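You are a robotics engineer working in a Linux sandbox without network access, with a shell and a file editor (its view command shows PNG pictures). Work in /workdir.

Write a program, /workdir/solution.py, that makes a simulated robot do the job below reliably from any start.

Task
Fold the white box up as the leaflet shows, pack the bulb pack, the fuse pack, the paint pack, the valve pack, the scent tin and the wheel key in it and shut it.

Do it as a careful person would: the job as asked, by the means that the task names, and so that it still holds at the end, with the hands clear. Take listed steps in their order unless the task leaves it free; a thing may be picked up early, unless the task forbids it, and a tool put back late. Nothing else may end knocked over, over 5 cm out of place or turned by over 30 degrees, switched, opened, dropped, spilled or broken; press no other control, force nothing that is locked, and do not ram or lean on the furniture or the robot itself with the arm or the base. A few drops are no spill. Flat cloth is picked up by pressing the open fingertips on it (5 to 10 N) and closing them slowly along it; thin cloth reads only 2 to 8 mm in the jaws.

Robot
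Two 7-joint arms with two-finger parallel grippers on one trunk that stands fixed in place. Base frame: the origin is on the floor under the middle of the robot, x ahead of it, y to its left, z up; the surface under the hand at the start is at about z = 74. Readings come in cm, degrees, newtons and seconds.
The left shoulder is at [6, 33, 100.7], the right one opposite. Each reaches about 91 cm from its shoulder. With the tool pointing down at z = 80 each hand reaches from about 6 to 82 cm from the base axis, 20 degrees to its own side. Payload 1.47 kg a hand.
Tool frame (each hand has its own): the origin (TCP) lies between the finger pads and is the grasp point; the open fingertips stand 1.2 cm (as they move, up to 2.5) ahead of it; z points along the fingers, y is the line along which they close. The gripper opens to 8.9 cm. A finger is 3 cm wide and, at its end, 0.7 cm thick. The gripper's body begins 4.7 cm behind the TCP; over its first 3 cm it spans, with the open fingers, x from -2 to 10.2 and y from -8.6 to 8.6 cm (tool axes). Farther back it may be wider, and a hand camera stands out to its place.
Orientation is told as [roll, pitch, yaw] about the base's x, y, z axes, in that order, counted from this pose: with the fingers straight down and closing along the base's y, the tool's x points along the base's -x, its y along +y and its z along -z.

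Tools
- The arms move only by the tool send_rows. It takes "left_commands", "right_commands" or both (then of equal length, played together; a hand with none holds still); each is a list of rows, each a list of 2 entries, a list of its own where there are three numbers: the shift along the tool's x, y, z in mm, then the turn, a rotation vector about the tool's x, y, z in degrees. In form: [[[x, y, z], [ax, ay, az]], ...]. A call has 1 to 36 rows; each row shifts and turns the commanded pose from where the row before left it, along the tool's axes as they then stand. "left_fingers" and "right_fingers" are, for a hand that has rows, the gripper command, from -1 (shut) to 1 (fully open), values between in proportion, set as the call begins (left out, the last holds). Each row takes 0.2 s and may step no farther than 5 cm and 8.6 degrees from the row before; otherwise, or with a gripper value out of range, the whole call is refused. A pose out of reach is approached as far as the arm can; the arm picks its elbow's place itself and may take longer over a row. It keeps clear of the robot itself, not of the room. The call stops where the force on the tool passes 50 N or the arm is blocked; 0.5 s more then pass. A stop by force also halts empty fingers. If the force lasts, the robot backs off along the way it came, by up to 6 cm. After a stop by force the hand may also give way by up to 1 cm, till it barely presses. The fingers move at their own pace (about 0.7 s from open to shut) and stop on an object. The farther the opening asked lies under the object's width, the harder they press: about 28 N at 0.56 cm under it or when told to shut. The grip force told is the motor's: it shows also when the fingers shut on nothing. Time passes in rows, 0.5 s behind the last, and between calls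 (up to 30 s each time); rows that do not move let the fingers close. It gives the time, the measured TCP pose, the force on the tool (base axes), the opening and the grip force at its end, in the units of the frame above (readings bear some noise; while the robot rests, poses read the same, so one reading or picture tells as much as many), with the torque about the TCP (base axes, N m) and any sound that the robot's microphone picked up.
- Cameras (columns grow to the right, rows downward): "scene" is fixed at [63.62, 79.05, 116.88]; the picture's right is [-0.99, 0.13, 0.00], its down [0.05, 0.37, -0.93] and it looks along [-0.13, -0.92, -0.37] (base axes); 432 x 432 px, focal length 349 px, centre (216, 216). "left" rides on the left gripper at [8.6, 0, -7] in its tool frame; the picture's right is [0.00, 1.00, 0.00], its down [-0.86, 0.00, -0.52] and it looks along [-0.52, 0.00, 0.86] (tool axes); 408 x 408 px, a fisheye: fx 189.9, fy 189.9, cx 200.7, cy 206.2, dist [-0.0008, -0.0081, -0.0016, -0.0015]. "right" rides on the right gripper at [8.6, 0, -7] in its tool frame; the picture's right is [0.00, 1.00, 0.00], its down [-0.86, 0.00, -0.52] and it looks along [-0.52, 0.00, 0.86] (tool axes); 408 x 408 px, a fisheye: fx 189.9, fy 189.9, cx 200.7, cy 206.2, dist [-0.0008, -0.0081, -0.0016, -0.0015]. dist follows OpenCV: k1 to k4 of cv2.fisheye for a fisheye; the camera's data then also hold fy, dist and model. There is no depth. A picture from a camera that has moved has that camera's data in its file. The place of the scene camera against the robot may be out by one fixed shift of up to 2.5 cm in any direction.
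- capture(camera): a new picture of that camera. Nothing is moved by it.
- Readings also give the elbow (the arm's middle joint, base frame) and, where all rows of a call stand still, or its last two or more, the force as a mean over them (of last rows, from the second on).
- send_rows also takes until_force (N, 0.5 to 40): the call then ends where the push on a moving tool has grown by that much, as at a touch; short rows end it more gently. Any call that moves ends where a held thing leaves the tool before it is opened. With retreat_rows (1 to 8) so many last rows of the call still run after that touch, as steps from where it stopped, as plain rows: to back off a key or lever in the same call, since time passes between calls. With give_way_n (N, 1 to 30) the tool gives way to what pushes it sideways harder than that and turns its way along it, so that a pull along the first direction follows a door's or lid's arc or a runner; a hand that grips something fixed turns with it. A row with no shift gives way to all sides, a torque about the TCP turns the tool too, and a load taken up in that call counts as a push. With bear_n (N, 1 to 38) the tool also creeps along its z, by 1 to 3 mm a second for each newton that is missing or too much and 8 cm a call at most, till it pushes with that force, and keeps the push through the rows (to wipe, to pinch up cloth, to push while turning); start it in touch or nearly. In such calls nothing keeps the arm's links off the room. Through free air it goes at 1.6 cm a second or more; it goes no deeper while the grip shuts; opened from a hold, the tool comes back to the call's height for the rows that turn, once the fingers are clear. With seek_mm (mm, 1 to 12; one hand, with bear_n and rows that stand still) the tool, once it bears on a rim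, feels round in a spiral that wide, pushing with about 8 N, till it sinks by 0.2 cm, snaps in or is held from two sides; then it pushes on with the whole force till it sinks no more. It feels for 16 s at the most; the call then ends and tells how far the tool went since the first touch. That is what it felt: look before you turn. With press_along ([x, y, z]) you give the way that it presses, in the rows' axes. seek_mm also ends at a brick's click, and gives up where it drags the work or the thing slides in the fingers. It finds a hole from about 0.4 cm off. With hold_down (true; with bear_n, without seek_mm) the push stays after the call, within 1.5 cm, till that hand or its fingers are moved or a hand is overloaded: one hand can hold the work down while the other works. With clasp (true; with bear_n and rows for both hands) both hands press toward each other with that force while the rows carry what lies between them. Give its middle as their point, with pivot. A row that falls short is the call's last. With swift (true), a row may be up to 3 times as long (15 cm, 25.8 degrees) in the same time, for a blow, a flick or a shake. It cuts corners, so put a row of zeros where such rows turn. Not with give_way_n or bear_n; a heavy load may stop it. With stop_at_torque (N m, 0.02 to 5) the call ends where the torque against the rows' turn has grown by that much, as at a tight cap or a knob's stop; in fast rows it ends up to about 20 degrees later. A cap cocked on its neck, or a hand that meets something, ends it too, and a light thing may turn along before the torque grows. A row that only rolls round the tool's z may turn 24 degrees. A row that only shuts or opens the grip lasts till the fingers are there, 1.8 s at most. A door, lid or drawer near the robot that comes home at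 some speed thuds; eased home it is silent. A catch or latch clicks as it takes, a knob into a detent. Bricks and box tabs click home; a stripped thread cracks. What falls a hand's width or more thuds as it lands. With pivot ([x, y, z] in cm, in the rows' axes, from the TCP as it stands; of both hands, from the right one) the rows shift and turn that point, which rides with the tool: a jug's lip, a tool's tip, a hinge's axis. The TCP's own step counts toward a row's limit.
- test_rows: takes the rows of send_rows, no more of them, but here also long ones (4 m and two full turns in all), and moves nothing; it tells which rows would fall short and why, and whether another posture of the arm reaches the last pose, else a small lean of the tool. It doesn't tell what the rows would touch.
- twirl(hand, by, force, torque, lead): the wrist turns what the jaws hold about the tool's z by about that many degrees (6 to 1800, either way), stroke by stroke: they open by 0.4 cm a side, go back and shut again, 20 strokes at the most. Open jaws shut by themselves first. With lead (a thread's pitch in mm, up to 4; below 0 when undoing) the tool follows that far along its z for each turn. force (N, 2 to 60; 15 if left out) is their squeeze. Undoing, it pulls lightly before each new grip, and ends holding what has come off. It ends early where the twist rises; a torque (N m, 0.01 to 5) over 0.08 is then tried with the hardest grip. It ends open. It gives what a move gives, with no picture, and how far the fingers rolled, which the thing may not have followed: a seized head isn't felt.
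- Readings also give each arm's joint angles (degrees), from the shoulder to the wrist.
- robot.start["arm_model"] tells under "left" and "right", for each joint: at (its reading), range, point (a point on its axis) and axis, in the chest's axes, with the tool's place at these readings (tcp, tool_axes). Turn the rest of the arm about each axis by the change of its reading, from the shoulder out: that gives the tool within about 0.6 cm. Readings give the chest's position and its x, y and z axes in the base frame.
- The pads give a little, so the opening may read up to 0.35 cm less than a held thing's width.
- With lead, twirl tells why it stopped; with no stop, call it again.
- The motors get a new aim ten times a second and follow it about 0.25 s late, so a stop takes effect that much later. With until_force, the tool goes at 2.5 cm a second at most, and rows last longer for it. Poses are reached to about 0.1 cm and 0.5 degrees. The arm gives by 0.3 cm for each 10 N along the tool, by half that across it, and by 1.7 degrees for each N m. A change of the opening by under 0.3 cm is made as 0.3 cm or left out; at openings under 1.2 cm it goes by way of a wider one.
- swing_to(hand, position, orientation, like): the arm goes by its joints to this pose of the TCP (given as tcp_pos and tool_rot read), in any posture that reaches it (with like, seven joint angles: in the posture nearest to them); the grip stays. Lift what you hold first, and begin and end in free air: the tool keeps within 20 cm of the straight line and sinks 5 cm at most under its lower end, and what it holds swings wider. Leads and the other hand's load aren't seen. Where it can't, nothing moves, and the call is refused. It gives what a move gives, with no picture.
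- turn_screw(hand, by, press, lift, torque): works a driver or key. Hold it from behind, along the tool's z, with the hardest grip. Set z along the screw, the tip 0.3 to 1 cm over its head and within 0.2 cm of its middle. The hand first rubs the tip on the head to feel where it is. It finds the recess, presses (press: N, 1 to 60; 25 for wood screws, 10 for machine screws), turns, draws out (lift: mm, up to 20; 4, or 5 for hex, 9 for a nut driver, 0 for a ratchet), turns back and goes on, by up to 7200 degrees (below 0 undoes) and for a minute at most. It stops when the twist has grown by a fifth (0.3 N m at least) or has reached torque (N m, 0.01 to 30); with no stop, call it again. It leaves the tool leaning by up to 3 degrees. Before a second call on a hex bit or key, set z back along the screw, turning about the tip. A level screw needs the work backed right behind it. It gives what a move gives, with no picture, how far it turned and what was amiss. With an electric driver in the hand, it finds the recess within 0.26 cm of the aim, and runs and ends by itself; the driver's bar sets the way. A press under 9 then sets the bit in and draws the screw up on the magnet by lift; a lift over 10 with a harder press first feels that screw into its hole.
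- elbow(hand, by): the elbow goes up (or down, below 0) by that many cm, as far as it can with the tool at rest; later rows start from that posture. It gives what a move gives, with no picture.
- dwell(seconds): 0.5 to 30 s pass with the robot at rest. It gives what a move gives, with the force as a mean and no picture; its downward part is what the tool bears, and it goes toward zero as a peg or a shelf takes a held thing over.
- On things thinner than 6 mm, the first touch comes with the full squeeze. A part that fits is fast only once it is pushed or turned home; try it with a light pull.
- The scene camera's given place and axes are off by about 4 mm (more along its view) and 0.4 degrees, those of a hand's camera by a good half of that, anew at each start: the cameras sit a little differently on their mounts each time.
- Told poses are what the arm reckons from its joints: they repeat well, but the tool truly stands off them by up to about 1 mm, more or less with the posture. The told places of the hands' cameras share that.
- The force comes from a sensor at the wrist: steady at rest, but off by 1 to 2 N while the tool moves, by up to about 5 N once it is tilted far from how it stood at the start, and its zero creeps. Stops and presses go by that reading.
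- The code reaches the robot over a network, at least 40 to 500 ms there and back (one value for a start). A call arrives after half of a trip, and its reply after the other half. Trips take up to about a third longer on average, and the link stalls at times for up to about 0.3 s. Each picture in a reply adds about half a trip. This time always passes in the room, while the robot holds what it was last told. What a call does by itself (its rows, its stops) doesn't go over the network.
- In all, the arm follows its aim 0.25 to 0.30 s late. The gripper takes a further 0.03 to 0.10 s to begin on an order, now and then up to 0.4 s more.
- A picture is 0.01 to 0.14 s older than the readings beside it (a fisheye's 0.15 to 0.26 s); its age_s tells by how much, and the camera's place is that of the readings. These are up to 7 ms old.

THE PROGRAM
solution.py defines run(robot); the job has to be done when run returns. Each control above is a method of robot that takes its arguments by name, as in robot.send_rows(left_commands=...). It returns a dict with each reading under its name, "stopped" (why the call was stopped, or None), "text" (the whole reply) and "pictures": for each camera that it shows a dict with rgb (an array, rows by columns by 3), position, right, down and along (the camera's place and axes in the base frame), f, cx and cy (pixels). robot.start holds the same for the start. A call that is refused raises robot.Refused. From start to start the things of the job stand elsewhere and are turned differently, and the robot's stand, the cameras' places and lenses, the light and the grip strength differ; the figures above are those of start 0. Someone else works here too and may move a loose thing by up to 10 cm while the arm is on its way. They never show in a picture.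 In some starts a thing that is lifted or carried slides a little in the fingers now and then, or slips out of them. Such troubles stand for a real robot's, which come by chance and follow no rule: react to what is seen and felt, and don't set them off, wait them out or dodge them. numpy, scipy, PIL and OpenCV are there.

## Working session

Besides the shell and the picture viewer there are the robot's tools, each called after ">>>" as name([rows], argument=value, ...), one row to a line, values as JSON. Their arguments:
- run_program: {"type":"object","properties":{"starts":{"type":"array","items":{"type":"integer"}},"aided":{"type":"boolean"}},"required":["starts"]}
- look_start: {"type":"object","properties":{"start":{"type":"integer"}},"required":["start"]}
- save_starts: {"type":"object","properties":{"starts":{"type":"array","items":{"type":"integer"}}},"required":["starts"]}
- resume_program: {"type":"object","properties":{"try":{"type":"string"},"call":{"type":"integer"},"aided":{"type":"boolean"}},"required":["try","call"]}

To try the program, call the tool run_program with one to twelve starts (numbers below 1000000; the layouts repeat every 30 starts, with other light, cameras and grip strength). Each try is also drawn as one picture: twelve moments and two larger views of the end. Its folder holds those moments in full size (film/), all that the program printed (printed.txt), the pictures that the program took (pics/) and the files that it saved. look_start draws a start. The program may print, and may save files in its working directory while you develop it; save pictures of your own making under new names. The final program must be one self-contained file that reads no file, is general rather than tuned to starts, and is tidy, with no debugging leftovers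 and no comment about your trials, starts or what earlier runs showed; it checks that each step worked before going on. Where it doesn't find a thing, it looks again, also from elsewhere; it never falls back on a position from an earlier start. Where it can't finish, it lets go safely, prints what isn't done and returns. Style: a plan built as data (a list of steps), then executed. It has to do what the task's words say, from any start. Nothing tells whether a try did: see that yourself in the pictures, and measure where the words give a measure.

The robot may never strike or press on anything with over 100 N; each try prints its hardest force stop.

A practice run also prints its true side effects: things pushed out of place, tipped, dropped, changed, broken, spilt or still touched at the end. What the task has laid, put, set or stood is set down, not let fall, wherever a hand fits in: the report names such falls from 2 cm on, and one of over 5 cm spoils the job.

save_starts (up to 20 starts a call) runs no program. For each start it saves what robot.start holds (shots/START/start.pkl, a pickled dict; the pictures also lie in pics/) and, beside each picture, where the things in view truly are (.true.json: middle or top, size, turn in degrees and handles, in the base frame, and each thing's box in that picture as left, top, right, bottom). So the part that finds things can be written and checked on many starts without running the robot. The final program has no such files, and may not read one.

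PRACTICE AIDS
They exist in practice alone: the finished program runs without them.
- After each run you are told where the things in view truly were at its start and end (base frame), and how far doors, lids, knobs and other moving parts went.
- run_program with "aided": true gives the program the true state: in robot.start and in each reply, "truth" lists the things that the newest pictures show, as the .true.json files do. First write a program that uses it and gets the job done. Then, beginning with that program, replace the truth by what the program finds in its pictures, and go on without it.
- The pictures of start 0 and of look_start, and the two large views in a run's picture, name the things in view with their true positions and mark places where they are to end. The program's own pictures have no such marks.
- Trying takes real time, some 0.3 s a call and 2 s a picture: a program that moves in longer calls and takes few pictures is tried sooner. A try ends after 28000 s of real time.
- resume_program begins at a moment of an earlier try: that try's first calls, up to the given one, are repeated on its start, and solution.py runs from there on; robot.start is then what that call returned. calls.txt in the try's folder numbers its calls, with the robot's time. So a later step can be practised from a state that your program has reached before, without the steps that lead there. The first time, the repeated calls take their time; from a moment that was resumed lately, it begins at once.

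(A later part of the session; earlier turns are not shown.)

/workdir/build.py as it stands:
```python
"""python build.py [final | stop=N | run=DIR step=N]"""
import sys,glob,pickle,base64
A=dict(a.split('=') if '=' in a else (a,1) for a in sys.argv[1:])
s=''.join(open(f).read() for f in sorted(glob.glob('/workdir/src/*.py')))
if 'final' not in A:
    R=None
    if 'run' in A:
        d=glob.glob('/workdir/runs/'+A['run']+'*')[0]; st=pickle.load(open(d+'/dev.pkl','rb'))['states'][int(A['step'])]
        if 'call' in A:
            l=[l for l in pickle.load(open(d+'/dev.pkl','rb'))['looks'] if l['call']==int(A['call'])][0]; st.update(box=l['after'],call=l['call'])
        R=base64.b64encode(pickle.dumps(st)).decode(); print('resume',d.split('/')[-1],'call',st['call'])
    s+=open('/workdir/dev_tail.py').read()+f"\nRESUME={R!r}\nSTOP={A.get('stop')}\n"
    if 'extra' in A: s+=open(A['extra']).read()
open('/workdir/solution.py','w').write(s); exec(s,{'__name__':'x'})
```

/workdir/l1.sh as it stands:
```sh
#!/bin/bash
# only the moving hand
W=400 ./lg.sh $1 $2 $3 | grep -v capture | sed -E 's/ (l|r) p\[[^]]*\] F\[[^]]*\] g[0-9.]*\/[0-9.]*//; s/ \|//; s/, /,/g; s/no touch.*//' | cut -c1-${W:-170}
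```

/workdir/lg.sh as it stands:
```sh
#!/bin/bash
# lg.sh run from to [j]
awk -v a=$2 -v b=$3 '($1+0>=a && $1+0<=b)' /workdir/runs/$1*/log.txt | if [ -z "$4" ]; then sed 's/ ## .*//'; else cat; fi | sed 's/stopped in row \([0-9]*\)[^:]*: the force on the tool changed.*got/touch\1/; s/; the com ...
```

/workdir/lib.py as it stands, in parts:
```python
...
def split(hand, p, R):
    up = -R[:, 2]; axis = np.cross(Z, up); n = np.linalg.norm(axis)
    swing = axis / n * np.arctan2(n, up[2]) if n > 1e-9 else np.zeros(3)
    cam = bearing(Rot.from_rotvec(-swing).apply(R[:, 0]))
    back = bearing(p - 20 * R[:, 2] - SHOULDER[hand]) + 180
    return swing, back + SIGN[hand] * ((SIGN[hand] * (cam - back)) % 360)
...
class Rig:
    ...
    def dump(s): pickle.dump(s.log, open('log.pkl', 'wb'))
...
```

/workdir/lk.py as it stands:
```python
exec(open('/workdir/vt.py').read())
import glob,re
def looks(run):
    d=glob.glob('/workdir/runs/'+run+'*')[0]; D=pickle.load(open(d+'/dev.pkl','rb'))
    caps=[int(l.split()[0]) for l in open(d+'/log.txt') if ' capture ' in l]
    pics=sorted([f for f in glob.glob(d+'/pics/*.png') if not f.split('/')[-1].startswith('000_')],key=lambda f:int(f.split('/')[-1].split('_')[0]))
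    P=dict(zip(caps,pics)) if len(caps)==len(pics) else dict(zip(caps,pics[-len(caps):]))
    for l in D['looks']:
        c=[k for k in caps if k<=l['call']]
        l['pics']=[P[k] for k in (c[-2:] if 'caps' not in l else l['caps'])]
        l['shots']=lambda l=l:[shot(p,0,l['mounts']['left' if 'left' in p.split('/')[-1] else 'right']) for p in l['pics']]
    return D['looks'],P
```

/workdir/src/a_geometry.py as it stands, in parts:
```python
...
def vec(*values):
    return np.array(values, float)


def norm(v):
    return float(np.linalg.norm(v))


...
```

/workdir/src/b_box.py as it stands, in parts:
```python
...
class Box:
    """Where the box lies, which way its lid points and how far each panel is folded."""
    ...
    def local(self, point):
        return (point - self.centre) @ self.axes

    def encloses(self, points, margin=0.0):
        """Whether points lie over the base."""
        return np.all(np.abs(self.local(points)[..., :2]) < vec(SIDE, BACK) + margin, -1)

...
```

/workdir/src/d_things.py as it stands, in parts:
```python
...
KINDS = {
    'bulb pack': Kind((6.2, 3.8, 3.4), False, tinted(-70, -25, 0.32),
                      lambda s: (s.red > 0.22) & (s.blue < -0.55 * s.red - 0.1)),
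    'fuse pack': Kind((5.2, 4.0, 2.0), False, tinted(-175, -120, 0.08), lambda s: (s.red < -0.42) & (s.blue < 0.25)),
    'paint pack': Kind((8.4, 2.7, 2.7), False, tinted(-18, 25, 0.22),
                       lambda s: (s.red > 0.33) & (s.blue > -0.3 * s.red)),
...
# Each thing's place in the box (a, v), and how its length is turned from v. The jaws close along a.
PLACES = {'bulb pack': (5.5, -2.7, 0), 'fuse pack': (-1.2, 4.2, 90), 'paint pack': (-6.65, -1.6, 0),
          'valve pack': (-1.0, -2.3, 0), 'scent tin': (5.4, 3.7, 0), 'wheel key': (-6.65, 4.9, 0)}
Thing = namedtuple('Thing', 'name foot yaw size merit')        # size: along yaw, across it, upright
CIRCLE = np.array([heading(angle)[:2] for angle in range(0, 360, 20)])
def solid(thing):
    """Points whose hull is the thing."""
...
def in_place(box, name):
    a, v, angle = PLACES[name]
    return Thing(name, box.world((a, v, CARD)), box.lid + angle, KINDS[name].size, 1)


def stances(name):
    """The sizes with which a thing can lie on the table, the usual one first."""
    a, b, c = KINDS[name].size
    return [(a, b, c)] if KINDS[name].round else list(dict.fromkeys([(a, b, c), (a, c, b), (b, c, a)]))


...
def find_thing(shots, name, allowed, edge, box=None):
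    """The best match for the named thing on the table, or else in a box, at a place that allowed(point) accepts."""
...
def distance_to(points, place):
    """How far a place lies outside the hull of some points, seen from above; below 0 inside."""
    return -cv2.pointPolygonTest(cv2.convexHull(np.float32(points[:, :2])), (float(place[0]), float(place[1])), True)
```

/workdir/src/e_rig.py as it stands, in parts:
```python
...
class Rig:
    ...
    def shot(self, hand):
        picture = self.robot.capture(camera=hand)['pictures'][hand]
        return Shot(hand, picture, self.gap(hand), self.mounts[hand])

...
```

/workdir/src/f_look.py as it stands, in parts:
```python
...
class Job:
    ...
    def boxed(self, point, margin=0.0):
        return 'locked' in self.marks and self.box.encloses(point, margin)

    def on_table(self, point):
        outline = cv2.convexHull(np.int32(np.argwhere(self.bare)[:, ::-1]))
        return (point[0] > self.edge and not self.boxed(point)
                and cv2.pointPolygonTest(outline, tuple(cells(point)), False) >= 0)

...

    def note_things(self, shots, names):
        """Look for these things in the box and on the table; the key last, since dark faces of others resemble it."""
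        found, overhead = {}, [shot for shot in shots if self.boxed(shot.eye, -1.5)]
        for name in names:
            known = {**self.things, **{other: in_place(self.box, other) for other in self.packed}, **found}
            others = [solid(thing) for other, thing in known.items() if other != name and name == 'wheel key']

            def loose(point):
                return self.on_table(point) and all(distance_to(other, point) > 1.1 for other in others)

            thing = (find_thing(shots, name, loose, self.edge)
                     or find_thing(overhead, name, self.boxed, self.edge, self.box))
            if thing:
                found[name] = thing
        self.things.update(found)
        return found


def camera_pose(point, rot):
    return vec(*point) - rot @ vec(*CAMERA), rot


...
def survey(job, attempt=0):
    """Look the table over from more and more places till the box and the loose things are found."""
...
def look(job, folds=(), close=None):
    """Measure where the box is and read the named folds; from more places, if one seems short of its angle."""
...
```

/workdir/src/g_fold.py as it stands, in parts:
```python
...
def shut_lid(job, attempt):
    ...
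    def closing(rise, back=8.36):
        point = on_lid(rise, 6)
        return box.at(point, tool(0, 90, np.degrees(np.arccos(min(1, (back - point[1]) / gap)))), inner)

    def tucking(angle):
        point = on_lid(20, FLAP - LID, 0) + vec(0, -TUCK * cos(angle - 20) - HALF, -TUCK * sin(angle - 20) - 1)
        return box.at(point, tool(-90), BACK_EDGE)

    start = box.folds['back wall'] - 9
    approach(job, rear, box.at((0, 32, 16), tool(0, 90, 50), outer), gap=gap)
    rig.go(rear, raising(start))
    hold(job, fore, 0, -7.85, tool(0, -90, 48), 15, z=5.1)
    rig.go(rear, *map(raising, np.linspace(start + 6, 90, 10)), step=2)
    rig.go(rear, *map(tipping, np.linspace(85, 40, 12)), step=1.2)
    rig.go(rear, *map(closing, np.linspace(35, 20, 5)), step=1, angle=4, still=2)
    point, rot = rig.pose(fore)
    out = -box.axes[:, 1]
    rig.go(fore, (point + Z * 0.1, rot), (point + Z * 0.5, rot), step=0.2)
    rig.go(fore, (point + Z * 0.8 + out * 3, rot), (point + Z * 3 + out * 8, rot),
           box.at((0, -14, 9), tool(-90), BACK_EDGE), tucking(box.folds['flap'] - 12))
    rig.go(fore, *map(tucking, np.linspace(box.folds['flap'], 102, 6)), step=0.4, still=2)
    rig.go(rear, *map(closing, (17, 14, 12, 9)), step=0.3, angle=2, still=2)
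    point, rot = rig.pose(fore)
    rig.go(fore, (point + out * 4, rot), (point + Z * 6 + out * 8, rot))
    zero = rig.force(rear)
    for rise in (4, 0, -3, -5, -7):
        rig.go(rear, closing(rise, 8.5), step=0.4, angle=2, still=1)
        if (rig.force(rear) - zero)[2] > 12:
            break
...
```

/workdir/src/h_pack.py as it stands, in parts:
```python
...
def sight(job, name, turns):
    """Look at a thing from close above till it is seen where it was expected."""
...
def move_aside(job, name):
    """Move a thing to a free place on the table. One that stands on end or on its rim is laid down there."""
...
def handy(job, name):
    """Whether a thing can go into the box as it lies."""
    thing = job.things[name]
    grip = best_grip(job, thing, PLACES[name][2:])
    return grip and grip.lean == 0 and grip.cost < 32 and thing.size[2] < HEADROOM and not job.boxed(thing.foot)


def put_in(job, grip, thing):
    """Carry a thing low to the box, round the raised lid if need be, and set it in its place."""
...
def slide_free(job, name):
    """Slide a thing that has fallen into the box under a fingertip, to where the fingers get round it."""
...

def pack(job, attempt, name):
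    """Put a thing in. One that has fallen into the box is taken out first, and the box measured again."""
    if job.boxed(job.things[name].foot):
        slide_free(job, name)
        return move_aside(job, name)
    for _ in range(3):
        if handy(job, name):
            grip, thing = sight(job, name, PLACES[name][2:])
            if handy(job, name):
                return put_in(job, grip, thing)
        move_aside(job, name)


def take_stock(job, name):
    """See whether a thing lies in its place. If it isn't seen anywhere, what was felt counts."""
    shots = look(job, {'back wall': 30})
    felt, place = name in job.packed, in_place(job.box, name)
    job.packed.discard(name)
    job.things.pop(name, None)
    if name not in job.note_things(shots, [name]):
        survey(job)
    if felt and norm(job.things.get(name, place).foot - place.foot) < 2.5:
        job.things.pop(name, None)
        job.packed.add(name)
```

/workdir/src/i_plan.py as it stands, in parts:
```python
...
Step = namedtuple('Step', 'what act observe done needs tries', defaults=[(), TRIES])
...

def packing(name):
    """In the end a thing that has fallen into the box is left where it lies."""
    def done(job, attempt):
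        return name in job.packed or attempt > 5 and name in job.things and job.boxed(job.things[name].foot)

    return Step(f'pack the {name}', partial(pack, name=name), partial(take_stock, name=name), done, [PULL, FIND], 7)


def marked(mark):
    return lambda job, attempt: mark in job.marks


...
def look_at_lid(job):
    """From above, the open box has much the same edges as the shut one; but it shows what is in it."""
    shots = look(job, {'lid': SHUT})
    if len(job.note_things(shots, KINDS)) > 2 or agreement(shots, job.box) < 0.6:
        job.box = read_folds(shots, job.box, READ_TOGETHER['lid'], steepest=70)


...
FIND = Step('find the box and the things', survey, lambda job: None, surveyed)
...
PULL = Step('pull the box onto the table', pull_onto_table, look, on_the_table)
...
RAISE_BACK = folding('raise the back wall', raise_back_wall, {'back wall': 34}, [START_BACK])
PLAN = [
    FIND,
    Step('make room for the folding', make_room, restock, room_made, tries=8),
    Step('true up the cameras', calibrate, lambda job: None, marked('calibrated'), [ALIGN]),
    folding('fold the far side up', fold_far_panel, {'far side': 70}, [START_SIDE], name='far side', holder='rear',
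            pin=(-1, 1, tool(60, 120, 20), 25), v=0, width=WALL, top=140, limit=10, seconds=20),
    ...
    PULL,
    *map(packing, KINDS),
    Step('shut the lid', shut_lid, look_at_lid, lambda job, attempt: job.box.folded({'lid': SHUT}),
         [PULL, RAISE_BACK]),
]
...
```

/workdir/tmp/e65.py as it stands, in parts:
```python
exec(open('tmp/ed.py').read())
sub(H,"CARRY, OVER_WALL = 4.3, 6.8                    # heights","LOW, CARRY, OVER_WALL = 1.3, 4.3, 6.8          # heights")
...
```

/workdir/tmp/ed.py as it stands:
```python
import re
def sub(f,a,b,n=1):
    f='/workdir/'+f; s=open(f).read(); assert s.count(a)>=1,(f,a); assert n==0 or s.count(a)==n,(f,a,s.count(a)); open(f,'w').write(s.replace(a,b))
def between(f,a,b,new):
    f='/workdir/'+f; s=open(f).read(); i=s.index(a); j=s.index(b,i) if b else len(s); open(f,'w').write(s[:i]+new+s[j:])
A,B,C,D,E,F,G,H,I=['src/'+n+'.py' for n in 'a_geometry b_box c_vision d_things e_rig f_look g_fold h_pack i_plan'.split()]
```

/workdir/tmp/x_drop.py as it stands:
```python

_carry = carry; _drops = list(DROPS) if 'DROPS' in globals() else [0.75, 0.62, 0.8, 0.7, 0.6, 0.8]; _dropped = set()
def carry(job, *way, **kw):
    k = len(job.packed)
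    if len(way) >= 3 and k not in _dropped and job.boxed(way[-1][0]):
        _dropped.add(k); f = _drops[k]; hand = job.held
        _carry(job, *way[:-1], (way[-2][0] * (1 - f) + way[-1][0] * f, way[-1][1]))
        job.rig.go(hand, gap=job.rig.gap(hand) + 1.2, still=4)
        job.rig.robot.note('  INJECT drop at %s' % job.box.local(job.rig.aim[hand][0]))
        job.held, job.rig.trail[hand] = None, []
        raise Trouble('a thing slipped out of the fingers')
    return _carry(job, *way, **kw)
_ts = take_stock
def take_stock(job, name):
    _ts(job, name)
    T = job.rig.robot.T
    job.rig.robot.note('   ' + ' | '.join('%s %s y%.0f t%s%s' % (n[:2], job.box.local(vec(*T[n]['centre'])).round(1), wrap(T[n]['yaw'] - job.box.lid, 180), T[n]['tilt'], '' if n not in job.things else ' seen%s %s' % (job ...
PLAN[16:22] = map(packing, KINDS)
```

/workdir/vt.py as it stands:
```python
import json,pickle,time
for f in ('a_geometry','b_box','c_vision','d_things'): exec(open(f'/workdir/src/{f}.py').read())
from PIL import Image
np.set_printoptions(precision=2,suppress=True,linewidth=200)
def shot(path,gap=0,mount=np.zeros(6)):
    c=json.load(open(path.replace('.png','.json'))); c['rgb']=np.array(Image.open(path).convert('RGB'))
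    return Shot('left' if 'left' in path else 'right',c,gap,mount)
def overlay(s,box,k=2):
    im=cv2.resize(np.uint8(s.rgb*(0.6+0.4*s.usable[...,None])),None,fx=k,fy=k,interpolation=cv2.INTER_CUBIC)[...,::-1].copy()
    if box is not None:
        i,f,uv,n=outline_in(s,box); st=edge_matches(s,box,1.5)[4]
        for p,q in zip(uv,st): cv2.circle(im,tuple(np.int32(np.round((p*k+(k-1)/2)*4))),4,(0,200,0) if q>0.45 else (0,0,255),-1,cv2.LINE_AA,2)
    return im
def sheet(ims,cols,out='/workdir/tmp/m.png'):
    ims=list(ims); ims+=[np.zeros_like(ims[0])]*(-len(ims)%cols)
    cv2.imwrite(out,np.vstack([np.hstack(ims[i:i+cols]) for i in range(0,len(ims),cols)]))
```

View /workdir/runs/065_start36/film.png

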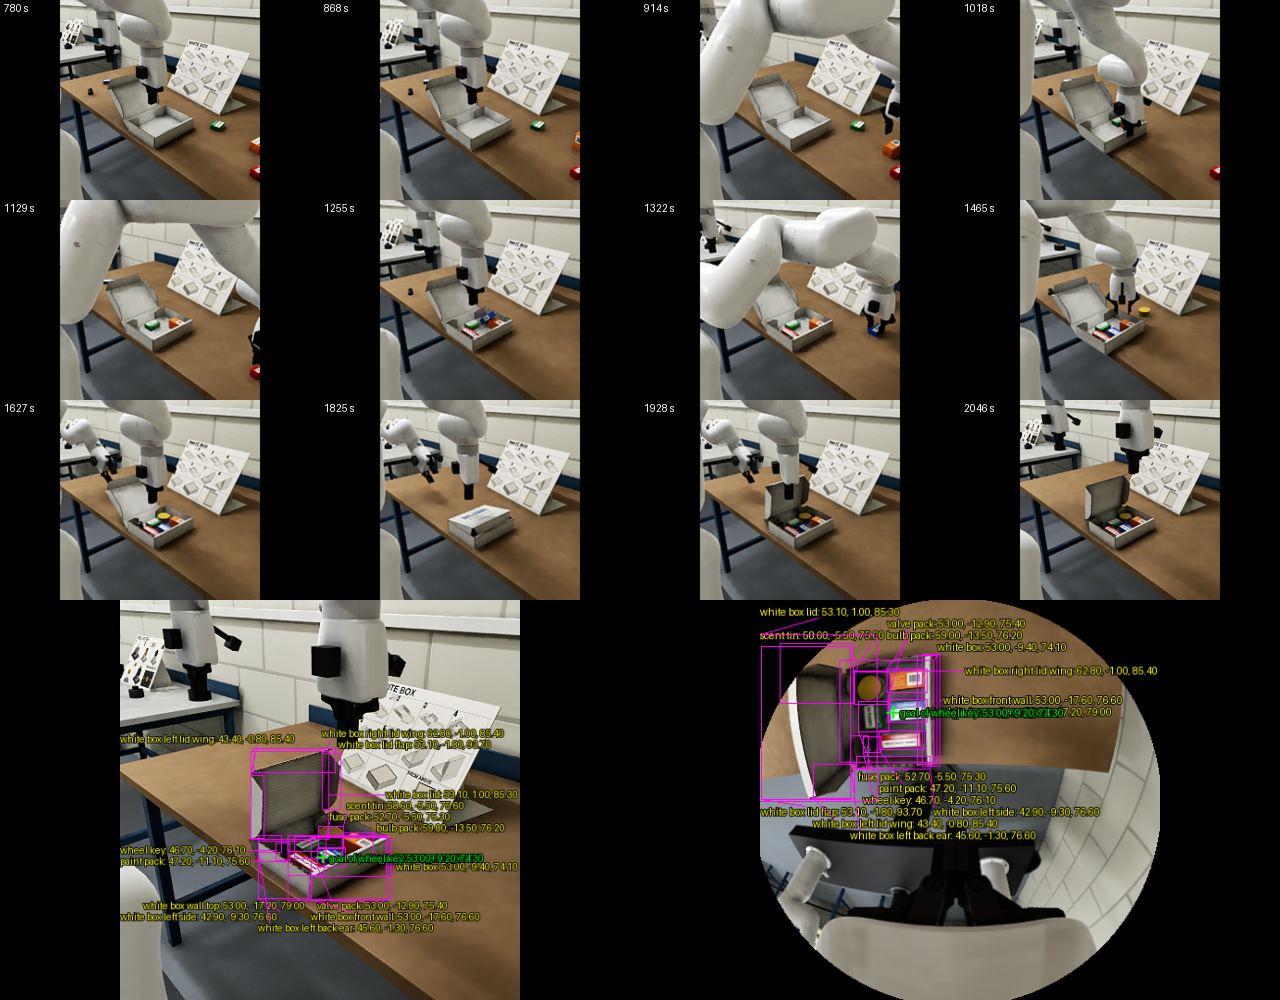

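```bash
cd /workdir; cat > tmp/inb.py <<'EOF'
exec(open('/workdir/lk.py').read())
import sys
from multiprocessing import Pool
def one(run):
    L,P=looks(run); out=[]
    for l in L:
        if not l['what'].startswith('pack'): continue
        sh=l['shots'](); b=Box(*l['after']); over=[s for s in sh if b.encloses(s.eye,-1.5)]
        for n in l['packed']:
            n=n if isinstance(n,str) else n[0]
            t=find_thing(over,n,b.encloses,l['edge'],b); T=l['T'].get(n)
            if t is None: out.append((run,l['call'],n,None)); continue
            tr=b.local(vec(*T['centre'])); p=b.local(solid(t))
            out.append((run,l['call'],n,(*(b.local(t.foot)-tr)[:2],*(tr[:2]-PLACES[n][:2]),p[:,1].min(),np.abs(p[:,0]).max(),t.size!=KINDS[n].size)))
    return out
runs=[d.split('/')[-1] for a in sys.argv[1:] for d in sorted(glob.glob('/workdir/runs/'+a+'*'))]
with Pool(2) as p: R=[x for r in p.imap(one,runs) for x in r]
for n in KINDS:
    A=np.array([r[3] for r in R if r[2]==n and r[3]]); print(n,len(A),'unseen',sum(r[2]==n and not r[3] for r in R),'cols: erra errv offa offv front side other')
    for q in (0,50,100): print('   ',np.percentile(A,q,0))
pickle.dump(R,open('/workdir/tmp/inb.pkl','wb'))
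EOF
time python tmp/inb.py 056 052_start30 052_start32 052_start33 052_start34 052_start35; python tmp/inb.py 063 065 | head -4
```

```text
bulb pack 85 unseen 0 cols: erra errv offa offv front side other
    [ 0.07 -0.15 -0.25 -0.1  -5.98  7.32  0.  ]
    [ 0.2  -0.02 -0.    0.11 -5.72  7.56  0.  ]
    [ 0.32  0.17  0.31  1.2  -4.58  8.03  0.  ]
fuse pack 70 unseen 0 cols: erra errv offa offv front side other
    [-0.97  0.06 -0.45 -0.2   1.42  3.25  0.  ]
    [-0.06  0.22  0.    0.09  2.3   3.88  0.  ]
    [0.2  0.55 0.44 0.8  3.28 4.5  0.  ]
paint pack 57 unseen 0 cols: erra errv offa offv front side other
    [-0.33 -0.17 -0.17 -0.18 -6.05  7.86  0.  ]
    [-0.13 -0.01 -0.01  0.08 -5.78  8.31  0.  ]
    [ 0.06  0.18  0.2   0.84 -4.85  8.53  0.  ]
valve pack 40 unseen 0 cols: erra errv offa offv front side other
    [-0.23 -0.09 -0.36 -0.3  -6.13  2.49  0.  ]
    [-0.02  0.03 -0.02  0.11 -5.67  2.87  0.  ]
    [ 0.09  0.23  0.28  0.27 -5.5   3.22  0.  ]
scent tin 26 unseen 0 cols: erra errv offa offv front side other
    [-0.03  0.   -0.14 -0.31  0.91  7.91  0.  ]
    [0.14 0.11 0.01 0.02 1.23 8.14 0.  ]
    [0.21 0.25 0.15 0.31 1.62 8.29 0.  ]
wheel key 12 unseen 1 cols: erra errv offa offv front side other
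    [-0.69  0.08 -0.09 -0.18  3.44  7.83  0.  ]
    [0.03 0.22 0.01 0.01 3.75 7.98 0.  ]
    [0.15 0.43 0.1  0.38 4.03 8.74 0.  ]
bulb pack 23 unseen 0 cols: erra errv offa offv front side other
    [ 0.1  -1.06 -0.21 -1.54 -7.76  7.54  0.  ]
    [ 0.16  0.05 -0.13 -1.37 -7.22  7.62  0.  ]
    [ 0.22  0.14  0.36 -0.02 -5.81  8.    0.  ]
real	2m6.148s
user	4m9.210s
sys	0m0.553s
```

```bash
cd /workdir; cat > tmp/e66.py <<'EOF'
exec(open('tmp/ed.py').read())
between(D,"PLACES = {","Thing = namedtuple","""PLACES = {'bulb pack': (5.5, -2.5, 0), 'fuse pack': (-1.2, 4.4, 90), 'paint pack': (-6.65, -1.5, 0),
          'valve pack': (-1.0, -2.2, 0), 'scent tin': (5.4, 3.9, 0), 'wheel key': (-6.65, 5.0, 0)}
""")
sub(D,'''def stances(name):''','''def lies_well(box, thing):
    """Whether a thing lies near its place, and leaves the flap and the wings room to go down inside the walls."""
    a, v, _ = box.local(solid(thing)).T
    return norm(thing.foot - in_place(box, thing.name).foot) < 2.5 and np.abs(a).max() < 9.3 and v.min() > -6.5


def stances(name):''')
between(F,"    def note_things(self","def camera_pose","""    def find_boxed(self, shots, name):
        return find_thing([shot for shot in shots if self.boxed(shot.eye, -1.5)], name, self.boxed, self.edge, self.box)

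    def note_things(self, shots, names):
        \"\"\"Look for these things on the table and in the box; the key last, since dark faces of others resemble it.\"\"\"
        found = {}
        for name in names:
            known = {**self.things, **{other: in_place(self.box, other) for other in self.packed}, **found}
            others = [solid(thing) for other, thing in known.items() if other != name and name == 'wheel key']

            def loose(point):
                return self.on_table(point) and all(distance_to(other, point) > 1.1 for other in others)

            thing = find_thing(shots, name, loose, self.edge) or self.find_boxed(shots, name)
            if thing:
                found[name] = thing
        self.things.update(found)
        return found


""")
between(H,"def pack(job",None,'''def pack(job, attempt, name):
    """Put a thing in. One that lies amiss in the box is taken out first; if it can't be, it is left there."""
    if job.boxed(job.things[name].foot):
        if attempt > 4:
            return job.marks.add(name + ' left')
        slide_free(job, name)
        return move_aside(job, name)
    for _ in range(3):
        if handy(job, name):
            grip, thing = sight(job, name, PLACES[name][2:])
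            if handy(job, name):
                return put_in(job, grip, thing)
        move_aside(job, name)


def take_stock(job, name):
    """See whether a thing lies well, and has knocked no other aside. If it isn't seen, what was felt counts."""
    shots, felt = look(job, {'back wall': 30}), name in job.packed
    job.packed.discard(name)
    job.things.pop(name, None)
    if name not in job.note_things(shots, [name]):
        survey(job)
    if felt and lies_well(job.box, job.things.get(name, in_place(job.box, name))):
        job.things.pop(name, None)
        job.packed.add(name)
    if not any(job.boxed(thing.foot) for thing in job.things.values()):
        seen = [job.find_boxed(shots, other) for other in job.packed - {name}]
        job.things.update({thing.name: thing for thing in seen if thing and not lies_well(job.box, thing)})
        job.packed -= set(job.things)
''')
between(I,"def packing(name)","def marked",'''def packing():
    """A step for each thing; each needs those before it to be still in their places."""
    steps = []
    for name in KINDS:
        steps.append(Step(f'pack the {name}', partial(pack, name=name), partial(take_stock, name=name),
                          partial(stowed, name=name), [*steps, PULL, FIND], tries=7))
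    return steps


def stowed(job, attempt, name):
    return name in job.packed or name + ' left' in job.marks


''')
sub(I,"len(job.note_things(shots, KINDS)) > 2 or","sum(job.find_boxed(shots, name) is not None for name in KINDS) > 2 or")
sub(I,"    *map(packing, KINDS),\n","    *PACKING,\n")
sub(I,"         [PULL, RAISE_BACK]),","         [*PACKING, PULL, RAISE_BACK]),")
sub(I,"PLAN = [\n","PACKING = packing()\nPLAN = [\n")
sub(G,"    start = box.folds['back wall'] - 9\n","    start, flap = box.folds['back wall'] - 9, min(box.folds['flap'], 60)\n")
sub(G,"tucking(box.folds['flap'] - 12))","tucking(flap - 12))")
sub(G,"np.linspace(box.folds['flap'], 102, 6)","np.linspace(flap, 102, 6)")
sub('tmp/x_drop.py',"PLAN[16:22] = map(packing, KINDS)","PLAN[16:22] = packing(); PLAN[22] = PLAN[22]._replace(needs=[*PLAN[16:22], PULL, RAISE_BACK])")
EOF
python tmp/e66.py; awk 'length>120{print FILENAME": "FNR}' src/*.py; python build.py run=065_start36 step=22 call=170;  grep -n "" runs/065_start36/calls.txt | sed -n '930,933p'
```

```text
resume 065_start36 call 170
930:930 1898.7 s capture
931:931 1898.8 s capture
932:932 1927.8 s send_rows
933:933 1928.9 s send_rows
```

>>> resume_program(try="065_start36", call=931, aided=true)

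```text
start 36: the program ran to its end; ended at 2315 s after 136 calls; force stops 0; side effects: none; picture: runs/066_start36/film.png
truly, at the start (base frame, cm): white box middle [61.3, 2.9, 74.1], turned -23.0 degrees; bulb pack middle [68.7, -33.4, 75.7], turned -169.0 degrees; white box inside top [61.3, 3.1, 74.3], turned -23.0 degrees; fuse pack middle [49.6, -23.8, 75.0], turned 19.0 degrees; paint pack middle [54.1, -40.2, 75.3], turned 73.0 degrees; valve pack middle [65.2, 52.1, 75.1], turned -35.0 degrees; scent tin middle [71.4, 36.8, 75.3], turned 44.0 degrees; wheel key middle [48.5, 43.8, 75.8], turned -66.0 degrees; white box left lid wing middle [58.9, 26.7, 74.1], turned to 0.0 degrees (shut 90.0, open 0.0); white box inner wall middle [55.0, -11.8, 74.1], turned to 0.0 degrees (shut 90.0, open 0.0); white box left front ear middle [45.5, -2.0, 74.1], turned to -0.0 degrees (shut 90.0, open 0.0); white box wall top middle [56.0, -9.3, 74.1], turned to -0.0 degrees (shut 90.0, open 0.0); white box lid flap middle [73.2, 30.7, 74.1], turned to 0.0 degrees (shut 90.0, open 0.0); white box lid middle [69.4, 21.9, 74.1], turned to 0.0 degrees (shut 90.0, open 0.0); white box left back ear middle [53.9, 17.5, 74.1], turned to 0.0 degrees (shut 90.0, open 0.0); white box front wall middle [57.1, -6.8, 74.1], turned to -0.0 degrees (shut 90.0, open 0.0)
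truly, at the end (base frame, cm): white box middle [53.2, -9.8, 74.1], turned -1.0 degrees; bulb pack middle [59.1, -14.0, 76.2], turned -90.0 degrees; white box inside top [53.2, -9.6, 74.3], turned -1.0 degrees; fuse pack middle [52.9, -5.9, 75.3], turned 180.0 degrees; paint pack middle [47.4, -11.5, 75.6], turned -90.0 degrees; valve pack middle [53.2, -13.3, 75.4], turned -91.0 degrees; scent tin middle [58.8, -6.0, 75.6], turned 101.0 degrees; wheel key middle [46.9, -4.6, 76.1], turned -171.0 degrees; white box lid flap middle [53.3, -2.5, 93.7], turned to 59.0 degrees (shut 90.0, open 0.0); white box wall top middle [53.1, -17.6, 79.0], turned to 88.5 degrees (shut 90.0, open 0.0); white box left lid wing middle [43.6, -1.3, 85.4], turned to 88.8 degrees (shut 90.0, open 0.0); white box front wall middle [53.1, -18.0, 76.6], turned to 89.4 degrees (shut 90.0, open 0.0); white box lid middle [53.4, 0.4, 85.4], turned to 49.2 degrees (shut 90.0, open 0.0); white box left side middle [43.0, -9.6, 76.6], turned to 89.1 degrees (shut 90.0, open 0.0); white box right lid wing middle [63.0, -1.6, 85.4], turned to 89.8 degrees (shut 90.0, open 0.0); white box left back ear middle [45.8, -1.7, 76.6], turned to 86.2 degrees (shut 90.0, open 0.0)
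truly, parts that move: white box left lid wing turns from 90 (shut) to 0 (open) degrees: 0 at the start, 0 to 89.2 on the way, 88.8 at the end; white box inner wall turns from 90 (shut) to 0 (open) degrees: 0 at the start, 0 to 91.7 on the way, 90.7 at the end; white box left front ear turns from 90 (shut) to 0 (open) degrees: -0 at the start, -0 to -0 on the way, -0 at the end; white box wall top turns from 90 (shut) to 0 (open) degrees: -0 at the start, -0 to 88.9 on the way, 88.5 at the end; white box lid flap turns from 90 (shut) to 0 (open) degrees: 0 at the start, 0 to 103.6 on the way, 59 at the end; white box lid turns from 90 (shut) to 0 (open) degrees: 0 at the start, -0.9 to 82.2 on the way, 49.2 at the end; white box left back ear turns from 90 (shut) to 0 (open) degrees: 0 at the start, 0 to 90 on the way, 86.2 at the end; white box front wall turns from 90 (shut) to 0 (open) degrees: -0 at the start, -0 to 90.5 on the way, 89.4 at the end
FAILED at 22 shut the lid t=2315 troubles 0
```

```bash
cd /workdir; cat runs/066_start36/notes.txt | cut -c1-200; ./l1.sh 066 1 36 | cut -c1-110 | grep -v capture
```

```text
[22 c34 t1986] shut the lid ag0.78 (11.8 -9.5 89.2) FW=90/89 WT=90/88 IW=90 BW=86/86 LID=82/82 FL=116/92 fS=90 fFE=90 fBE=82 fW=89 nS=90/89 nFE=90 nBE=82/89 nW=83/89 in:b,w,f,v,s,p
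[22 c66 t2082] shut the lid ag0.76 (11.9 -9.5 89.0) BW=48/49 LID=54/50 FL=165/62 fBE=86 fW=95/90 nBE=85/86 nW=87/89 in:b,w,f,v,s,p
[22 c100 t2190] shut the lid ag0.77 (11.9 -9.7 89.0) BW=86/86 LID=82/82 FL=165/92 fBE=82 nBE=83/89 in:b,w,f,v,s,p
[22 c132 t2286] shut the lid ag0.72 (12.0 -9.7 88.9) BW=48/50 LID=53/50 FL=182/60 fBE=86 fW=91/90 nBE=85/86 nW=83/89 in:b,w,f,v,s,p
FAILED at 22 shut the lid
1 t=1903 l* p[53.38,26.89,88.19] F[0.2,1.2,-0.6] g6.8/0.1 
2 t=1905 l* p[53.31,17.58,82.45] F[0.3,1.4,-0.4] g6.8/0.1 
3 t=1909 r* p[52.85,-18.53,83.02] F[0.1,-0.1,0.4] g0.0/20.9 
4 t=1910 r* p[52.93,-18.5,81.07] F[0.8,-0.2,1.3] g0.0/21.2 touch1
5 t=1911 r* p[52.92,-18.52,80.97] F[0.5,0.6,10.9] g0.0/21.0 
6 t=1912 r* p[52.91,-18.52,80.93] F[1.6,1.3,13.7] g0.0/20.9 
9 t=1915 l* p[53.23,3.28,87.52] F[0.2,1.6,-0.6] g6.8/0.0 
10 t=1919 l* p[53.2,-2.59,83.21] F[0.6,2.5,1.7] g6.68/0.0 
11 t=1921 l* p[53.21,-2.54,81.25] F[0.6,2.0,4.3] g6.85/1.1 
12 t=1923 r* p[52.89,-18.64,81.4] F[0.6,-1.7,-0.8] g0.0/21.9 
13 t=1928 r* p[52.93,-20.38,83.87] F[-0.4,0.4,-0.3] g0.0/20.8 
14 t=1932 r* p[52.95,-17.54,81.81] F[0.5,-2.9,-0.2] g0.0/22.1 
15 t=1934 l* p[53.23,-2.87,80.74] F[-1.5,3.7,8.0] g7.04/2.0 
16 t=1936 r* p[52.85,-25.44,87.78] F[-0.4,-0.5,0.1] g0.0/20.7 
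17 t=1937 l* p[53.24,-3.08,80.75] F[-2.2,3.3,10.2] g7.04/3.2 
18 t=1938 l* p[53.27,-3.19,80.68] F[-4.6,4.1,15.9] g7.2/6.7 
19 t=1940 l* p[53.27,-3.28,80.69] F[-4.3,3.7,19.0] g7.13/7.8 
20 t=1945 r p[52.87,-25.39,87.8] F[-0.5,-0.4,0.0] g0.0/20.6 
21 t=1947 l* p[53.43,-3.15,88.46] F[0.0,1.2,0.0] g6.76/0.2 stopped in row 3 (left hand): the held thing left t
22 t=1952 l* p[48.69,17.79,100.0] F[0.2,0.9,0.3] g0.0/22.9 r* p[47.48,-10.97,90.97] F[0.0,-0.5,-0.1] g0.0/21.1
25 t=1954 r* p[47.42,-10.94,105.04] F[0.1,-0.2,-0.5] g0.0/21.1 
26 t=1955 r p[45.96,-22.04,104.95] F[-0.1,-0.2,-0.4] g0.0/21.2 
27 t=1966 l* p[49.68,25.08,99.98] F[0.0,1.0,0.1] g0.0/22.7 r* p[48.14,-19.09,91.02] F[0.0,0.0,-0.2] g0.0/21.5 
30 t=1968 l* p[49.73,25.09,104.96] F[-0.2,0.9,-0.1] g0.0/22.8 
31 t=1969 r p[48.14,-19.09,91.02] F[-0.1,0.0,-0.2] g0.0/21.7 
32 t=1986 l* p[49.6,13.88,100.03] F[0.1,0.7,0.3] g0.0/22.7 r* p[48.35,-7.74,91.04] F[-0.1,-0.3,-0.2] g0.0/21.5
35 t=2007 l* p[53.6,26.4,88.23] F[0.7,1.4,-0.6] g6.8/0.2 
36 t=2008 l* p[53.34,6.49,88.23] F[0.4,1.8,-0.3] g6.8/0.1 
```

```bash
cd /workdir; python build.py run=056_start36 step=16 extra=tmp/x_drop.py
```

```text
resume 056_start36 call 396
```

>>> resume_program(try="056_start36", call=396, aided=true)

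```text
start 36: the program ran to its end; ended at 1841 s after 565 calls; force stops 0; side effects: none; picture: runs/067_start36/film.png
truly, at the start (base frame, cm): white box middle [61.3, 2.9, 74.1], turned -23.0 degrees; bulb pack middle [68.7, -33.4, 75.7], turned -169.0 degrees; white box inside top [61.3, 3.1, 74.3], turned -23.0 degrees; fuse pack middle [49.6, -23.8, 75.0], turned 19.0 degrees; paint pack middle [54.1, -40.2, 75.3], turned 73.0 degrees; valve pack middle [65.2, 52.1, 75.1], turned -35.0 degrees; scent tin middle [71.4, 36.8, 75.3], turned 44.0 degrees; wheel key middle [48.5, 43.8, 75.8], turned -66.0 degrees; white box left lid wing middle [58.9, 26.7, 74.1], turned to 0.0 degrees (shut 90.0, open 0.0); white box inner wall middle [55.0, -11.8, 74.1], turned to 0.0 degrees (shut 90.0, open 0.0); white box left front ear middle [45.5, -2.0, 74.1], turned to -0.0 degrees (shut 90.0, open 0.0); white box wall top middle [56.0, -9.3, 74.1], turned to -0.0 degrees (shut 90.0, open 0.0); white box lid flap middle [73.2, 30.7, 74.1], turned to 0.0 degrees (shut 90.0, open 0.0); white box lid middle [69.4, 21.9, 74.1], turned to 0.0 degrees (shut 90.0, open 0.0); white box left back ear middle [53.9, 17.5, 74.1], turned to 0.0 degrees (shut 90.0, open 0.0); white box front wall middle [57.1, -6.8, 74.1], turned to -0.0 degrees (shut 90.0, open 0.0)
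truly, at the end (base frame, cm): white box inside top [52.2, -9.3, 74.3], turned 0.0 degrees; white box wall top middle [52.2, -17.4, 79.0], turned to 88.6 degrees (shut 90.0, open 0.0); white box front wall middle [52.2, -17.7, 76.6], turned to 89.4 degrees (shut 90.0, open 0.0); white box inner wall middle [52.2, -17.0, 76.6], turned to 90.5 degrees (shut 90.0, open 0.0); white box lid flap middle [52.2, -16.5, 76.4], turned to 85.0 degrees (shut 90.0, open 0.0); white box lid middle [52.2, -8.8, 78.7], turned to 94.7 degrees (shut 90.0, open 0.0); white box left lid wing middle [42.5, -9.0, 76.8], turned to 89.2 degrees (shut 90.0, open 0.0); white box left side middle [42.0, -9.5, 76.6], turned to 89.6 degrees (shut 90.0, open 0.0); white box right lid wing middle [61.8, -9.0, 76.8], turned to 91.3 degrees (shut 90.0, open 0.0); white box right side middle [62.3, -9.5, 76.6], turned to 89.6 degrees (shut 90.0, open 0.0); white box back wall middle [52.2, -1.2, 76.6], turned to 87.5 degrees (shut 90.0, open 0.0)
truly, parts that move: white box left lid wing turns from 90 (shut) to 0 (open) degrees: 0 at the start, 0 to 89.3 on the way, 89.2 at the end; white box inner wall turns from 90 (shut) to 0 (open) degrees: 0 at the start, 0 to 91.5 on the way, 90.5 at the end; white box left front ear turns from 90 (shut) to 0 (open) degrees: -0 at the start, -0 to 89.6 on the way, 89.6 at the end; white box wall top turns from 90 (shut) to 0 (open) degrees: -0 at the start, -0 to 89.4 on the way, 88.6 at the end; white box lid flap turns from 90 (shut) to 0 (open) degrees: 0 at the start, 0 to 102.7 on the way, 85 at the end; white box lid turns from 90 (shut) to 0 (open) degrees: 0 at the start, -0.6 to 94.7 on the way, 94.7 at the end; white box left back ear turns from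 90 (shut) to 0 (open) degrees: 0 at the start, 0 to 91.3 on the way, 89.4 at the end; white box front wall turns from 90 (shut) to 0 (open) degrees: -0 at the start, -0 to 89.5 on the way, 89.4 at the end
ALL DONE t=1842 troubles 11
```

```bash
cd /workdir; cat runs/067_start36/notes.txt | cut -c1-260 | sed -E 's/ ag0.*in:/ in:/' | awk '!/^\[/ || 1' | python -c "
import sys,re
last={}
for l in sys.stdin:
    if l.startswith('   '):
        ps=[p.strip() for p in l.split('|')]; new=[p for p in ps if last.get(p[:2])!=re.sub(r'[ ]+',' ',p)]
        last.update({p[:2]:re.sub(r'[ ]+',' ',p) for p in ps}); print('    ',' | '.join(new))
    else: print(l.rstrip())
"
```

```text
  INJECT drop at [ 7.13 -5.63 10.46]
  TROUBLE at 9: a thing slipped out of the fingers
     bu [ 8.  -2.4  3.4] y3 t90 seen[ 8.4 -3.1] (6.2, 3.8, 3.4)
[16 c14 t806] pack the bulb pack ag0.62 (11.6 -8.9 89.8) FW=90/89 WT=90/89 IW=90/90 BW=41/41 FL=57/57 fS=90 fFE=90/90 fBE=84 fW=93 nS=90/89 nFE=90 nBE=84/85 nW=84/89
     bu [ 19.4 -32.    3.1] y-3 t90 seen[ 19.5 -32. ] (3.8, 3.4, 6.2)
[16 c54 t872] pack the bulb pack ag0.65 (10.9 -9.1 88.4) fS=90/89 fW=93/91
     bu [ 5.4 -2.5  2.2] y1 t90
[16 c88 t935] pack the bulb pack in:b
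  INJECT drop at [5.72 3.87 9.68]
  TROUBLE at 97: a thing slipped out of the fingers
     fu [5.8 3.9 1.3] y84 t0 seen[5.9 4.3] (5.2, 4.0, 2.0)
[17 c104 t970] pack the fuse pack in:b
  TROUBLE at 115: the fingers met something at the fuse pack
     bu [ 5.4 -2.5  2.2] y0 t90 | fu [5.6 3.9 1.3] y84 t0 seen[6.6 4.5] (5.2, 4.0, 2.0)
[17 c120 t1002] pack the fuse pack in:b
[17 c129 t1019] pull the box onto th in:b
  TROUBLE at 150: a thing slipped out of the fingers
     bu [ 5.4 -2.6  2.2] y-1 t90 | fu [17.2 -5.7  1. ] y-1 t0 seen[17.3 -5.3] (5.2, 4.0, 2.0)
[17 c164 t1076] pack the fuse pack in:b
     bu [ 5.4 -2.7  2.2] y-1 t90 | fu [-1.1  4.5  1.3] y90 t0
[17 c179 t1108] pack the fuse pack in:f,b
  INJECT drop at [-3.94 -4.2  10.53]
  TROUBLE at 188: a thing slipped out of the fingers
     bu [ 5.4 -2.6  2.2] y-0 t90 | pa [-4.4 -3.2  3.8] y2 t34 seen[-4.9 -3.2] (8.4, 2.7, 2.7)
[18 c195 t1140] pack the paint pack in:f,b
     pa [ -3.3 -33.9   1.3] y77 t0 seen[ -3.3 -33.8] (8.4, 2.7, 2.7)
[18 c222 t1189] pack the paint pack in:f,b
     fu [-1.2  4.5  1.3] y90 t0 | pa [-6.7 -1.5  1.6] y-0 t0
[18 c237 t1220] pack the paint pack in:p,f,b
  INJECT drop at [ 4.4  -0.64  9.98]
  TROUBLE at 247: a thing slipped out of the fingers
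     bu [ 5.4 -2.7  2.2] y-0 t90 | va [ 1.2 -1.3  3. ] y-10 t87 seen[ 1.2 -1.3] (7.0, 3.6, 2.2)
[19 c252 t1255] pack the valve pack in:p,f,b
     bu [ 5.4 -2.6  2.2] y-0 t90 | fu [-1.2  4.7  1.3] y-89 t0 | pa [-6.7 -1.4  1.6] y-0 t0 | va [ 18.9 -25.4   1.8] y-6 t90 seen[ 19.6 -25.3] (7.0, 3.6, 2.2)
[19 c284 t1306] pack the valve pack in:p,f,b
[19 c293 t1323] pull the box onto th in:p,f,b
     pa [-6.7 -1.5  1.6] y-0 t0 | va [-1.2 -2.2  2.1] y1 t90
[19 c313 t1365] pack the valve pack in:p,v,f,b
  INJECT drop at [10.04  3.54 10.28]
  TROUBLE at 322: a thing slipped out of the fingers
     bu [ 5.4 -2.7  2.2] y-1 t90 | fu [-1.8  4.7  1.3] y90 t0 | sc [3.7 4.  1.6] y-37 t180 seen[3.7 4.2] (5.2, 5.2, 2.7)
[20 c327 t1396] pack the scent tin in:p,v,f,b
  TROUBLE at 342: the scent tin is not in the grip
     pa [-6.7 -1.4  1.6] y-0 t0 | va [-0.7 -2.   2.1] y2 t90 | sc [4.8 4.8 1.6] y-37 t180 seen[5.  5.1] (5.2, 5.2, 2.7)
[20 c348 t1446] pack the scent tin in:p,v,f,b
     fu [-2.   4.4  1.3] y-88 t0 | pa [-6.7 -1.5  1.6] y-0 t0 | sc [ 18.7 -14.5   1.3] y-75 t180 seen[ 18.9 -14.2] (5.2, 5.2, 2.7)
[20 c375 t1500] pack the scent tin in:p,v,f,b
     fu [-2.   4.5  1.3] y-88 t0 | pa [-6.7 -1.4  1.6] y-0 t0 | va [-0.7 -1.9  2.1] y2 t90 | sc [5.3 4.  1.6] y4 t180
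[20 c392 t1536] pack the scent tin in:p,s,b,v,f
  INJECT drop at [-1.92  4.6  10.53]
  TROUBLE at 402: a thing slipped out of the fingers
     fu [-2.   4.4  1.3] y-88 t0 | va [-0.7 -2.   2.1] y2 t90 | wh [-3.   4.2  4.1] y-76 t0
[21 c425 t1592] pack the wheel key in:p,s,b,v,f
[21 c434 t1602] find the box and the (11.5 -9.0 90.2)  in:p,s,b,v,f
  TROUBLE at 451: the wheel key is not where it was
     pa [-6.7 -1.5  1.6] y-0 t0 | wh [-3.2  4.2  4.1] y-74 t0 seen[-3.9  5.4] (2.8, 2.8, 3.6)
[21 c456 t1634] pack the wheel key in:p,s,b,v,f
  TROUBLE at 475: the fingers met something at the wheel key
     wh [-3.4  4.2  4.1] y-73 t0 seen[-4.2  5.3] (2.8, 2.8, 3.6)
[21 c480 t1673] pack the wheel key in:p,s,b,v,f
     fu [-2.1  4.3  1.3] y-88 t0 | pa [-7.  -1.7  1.6] y4 t0 | va [-0.6 -2.   2.1] y2 t90 | wh [17.4 -8.   1.8] y71 t0 seen[17.4 -7.7] (2.8, 2.8, 3.6)
[21 c514 t1735] pack the wheel key in:p,s,b,v,f
     fu [-1.8  4.3  1.3] y90 t0 | pa [-7.  -1.6  1.6] y4 t0 | sc [5.4 4.  1.6] y4 t180 | wh [-6.7  5.   2.1] y-34 t0
[21 c531 t1771] pack the wheel key in:w,p,s,b,v,f
[22 c561 t1829] shut the lid in:w,p,s,b,v,f
ALL DONE
```

```bash
cd /workdir; cp -r src tmp/src_bak5; python build.py
```

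```text
(no output)
```

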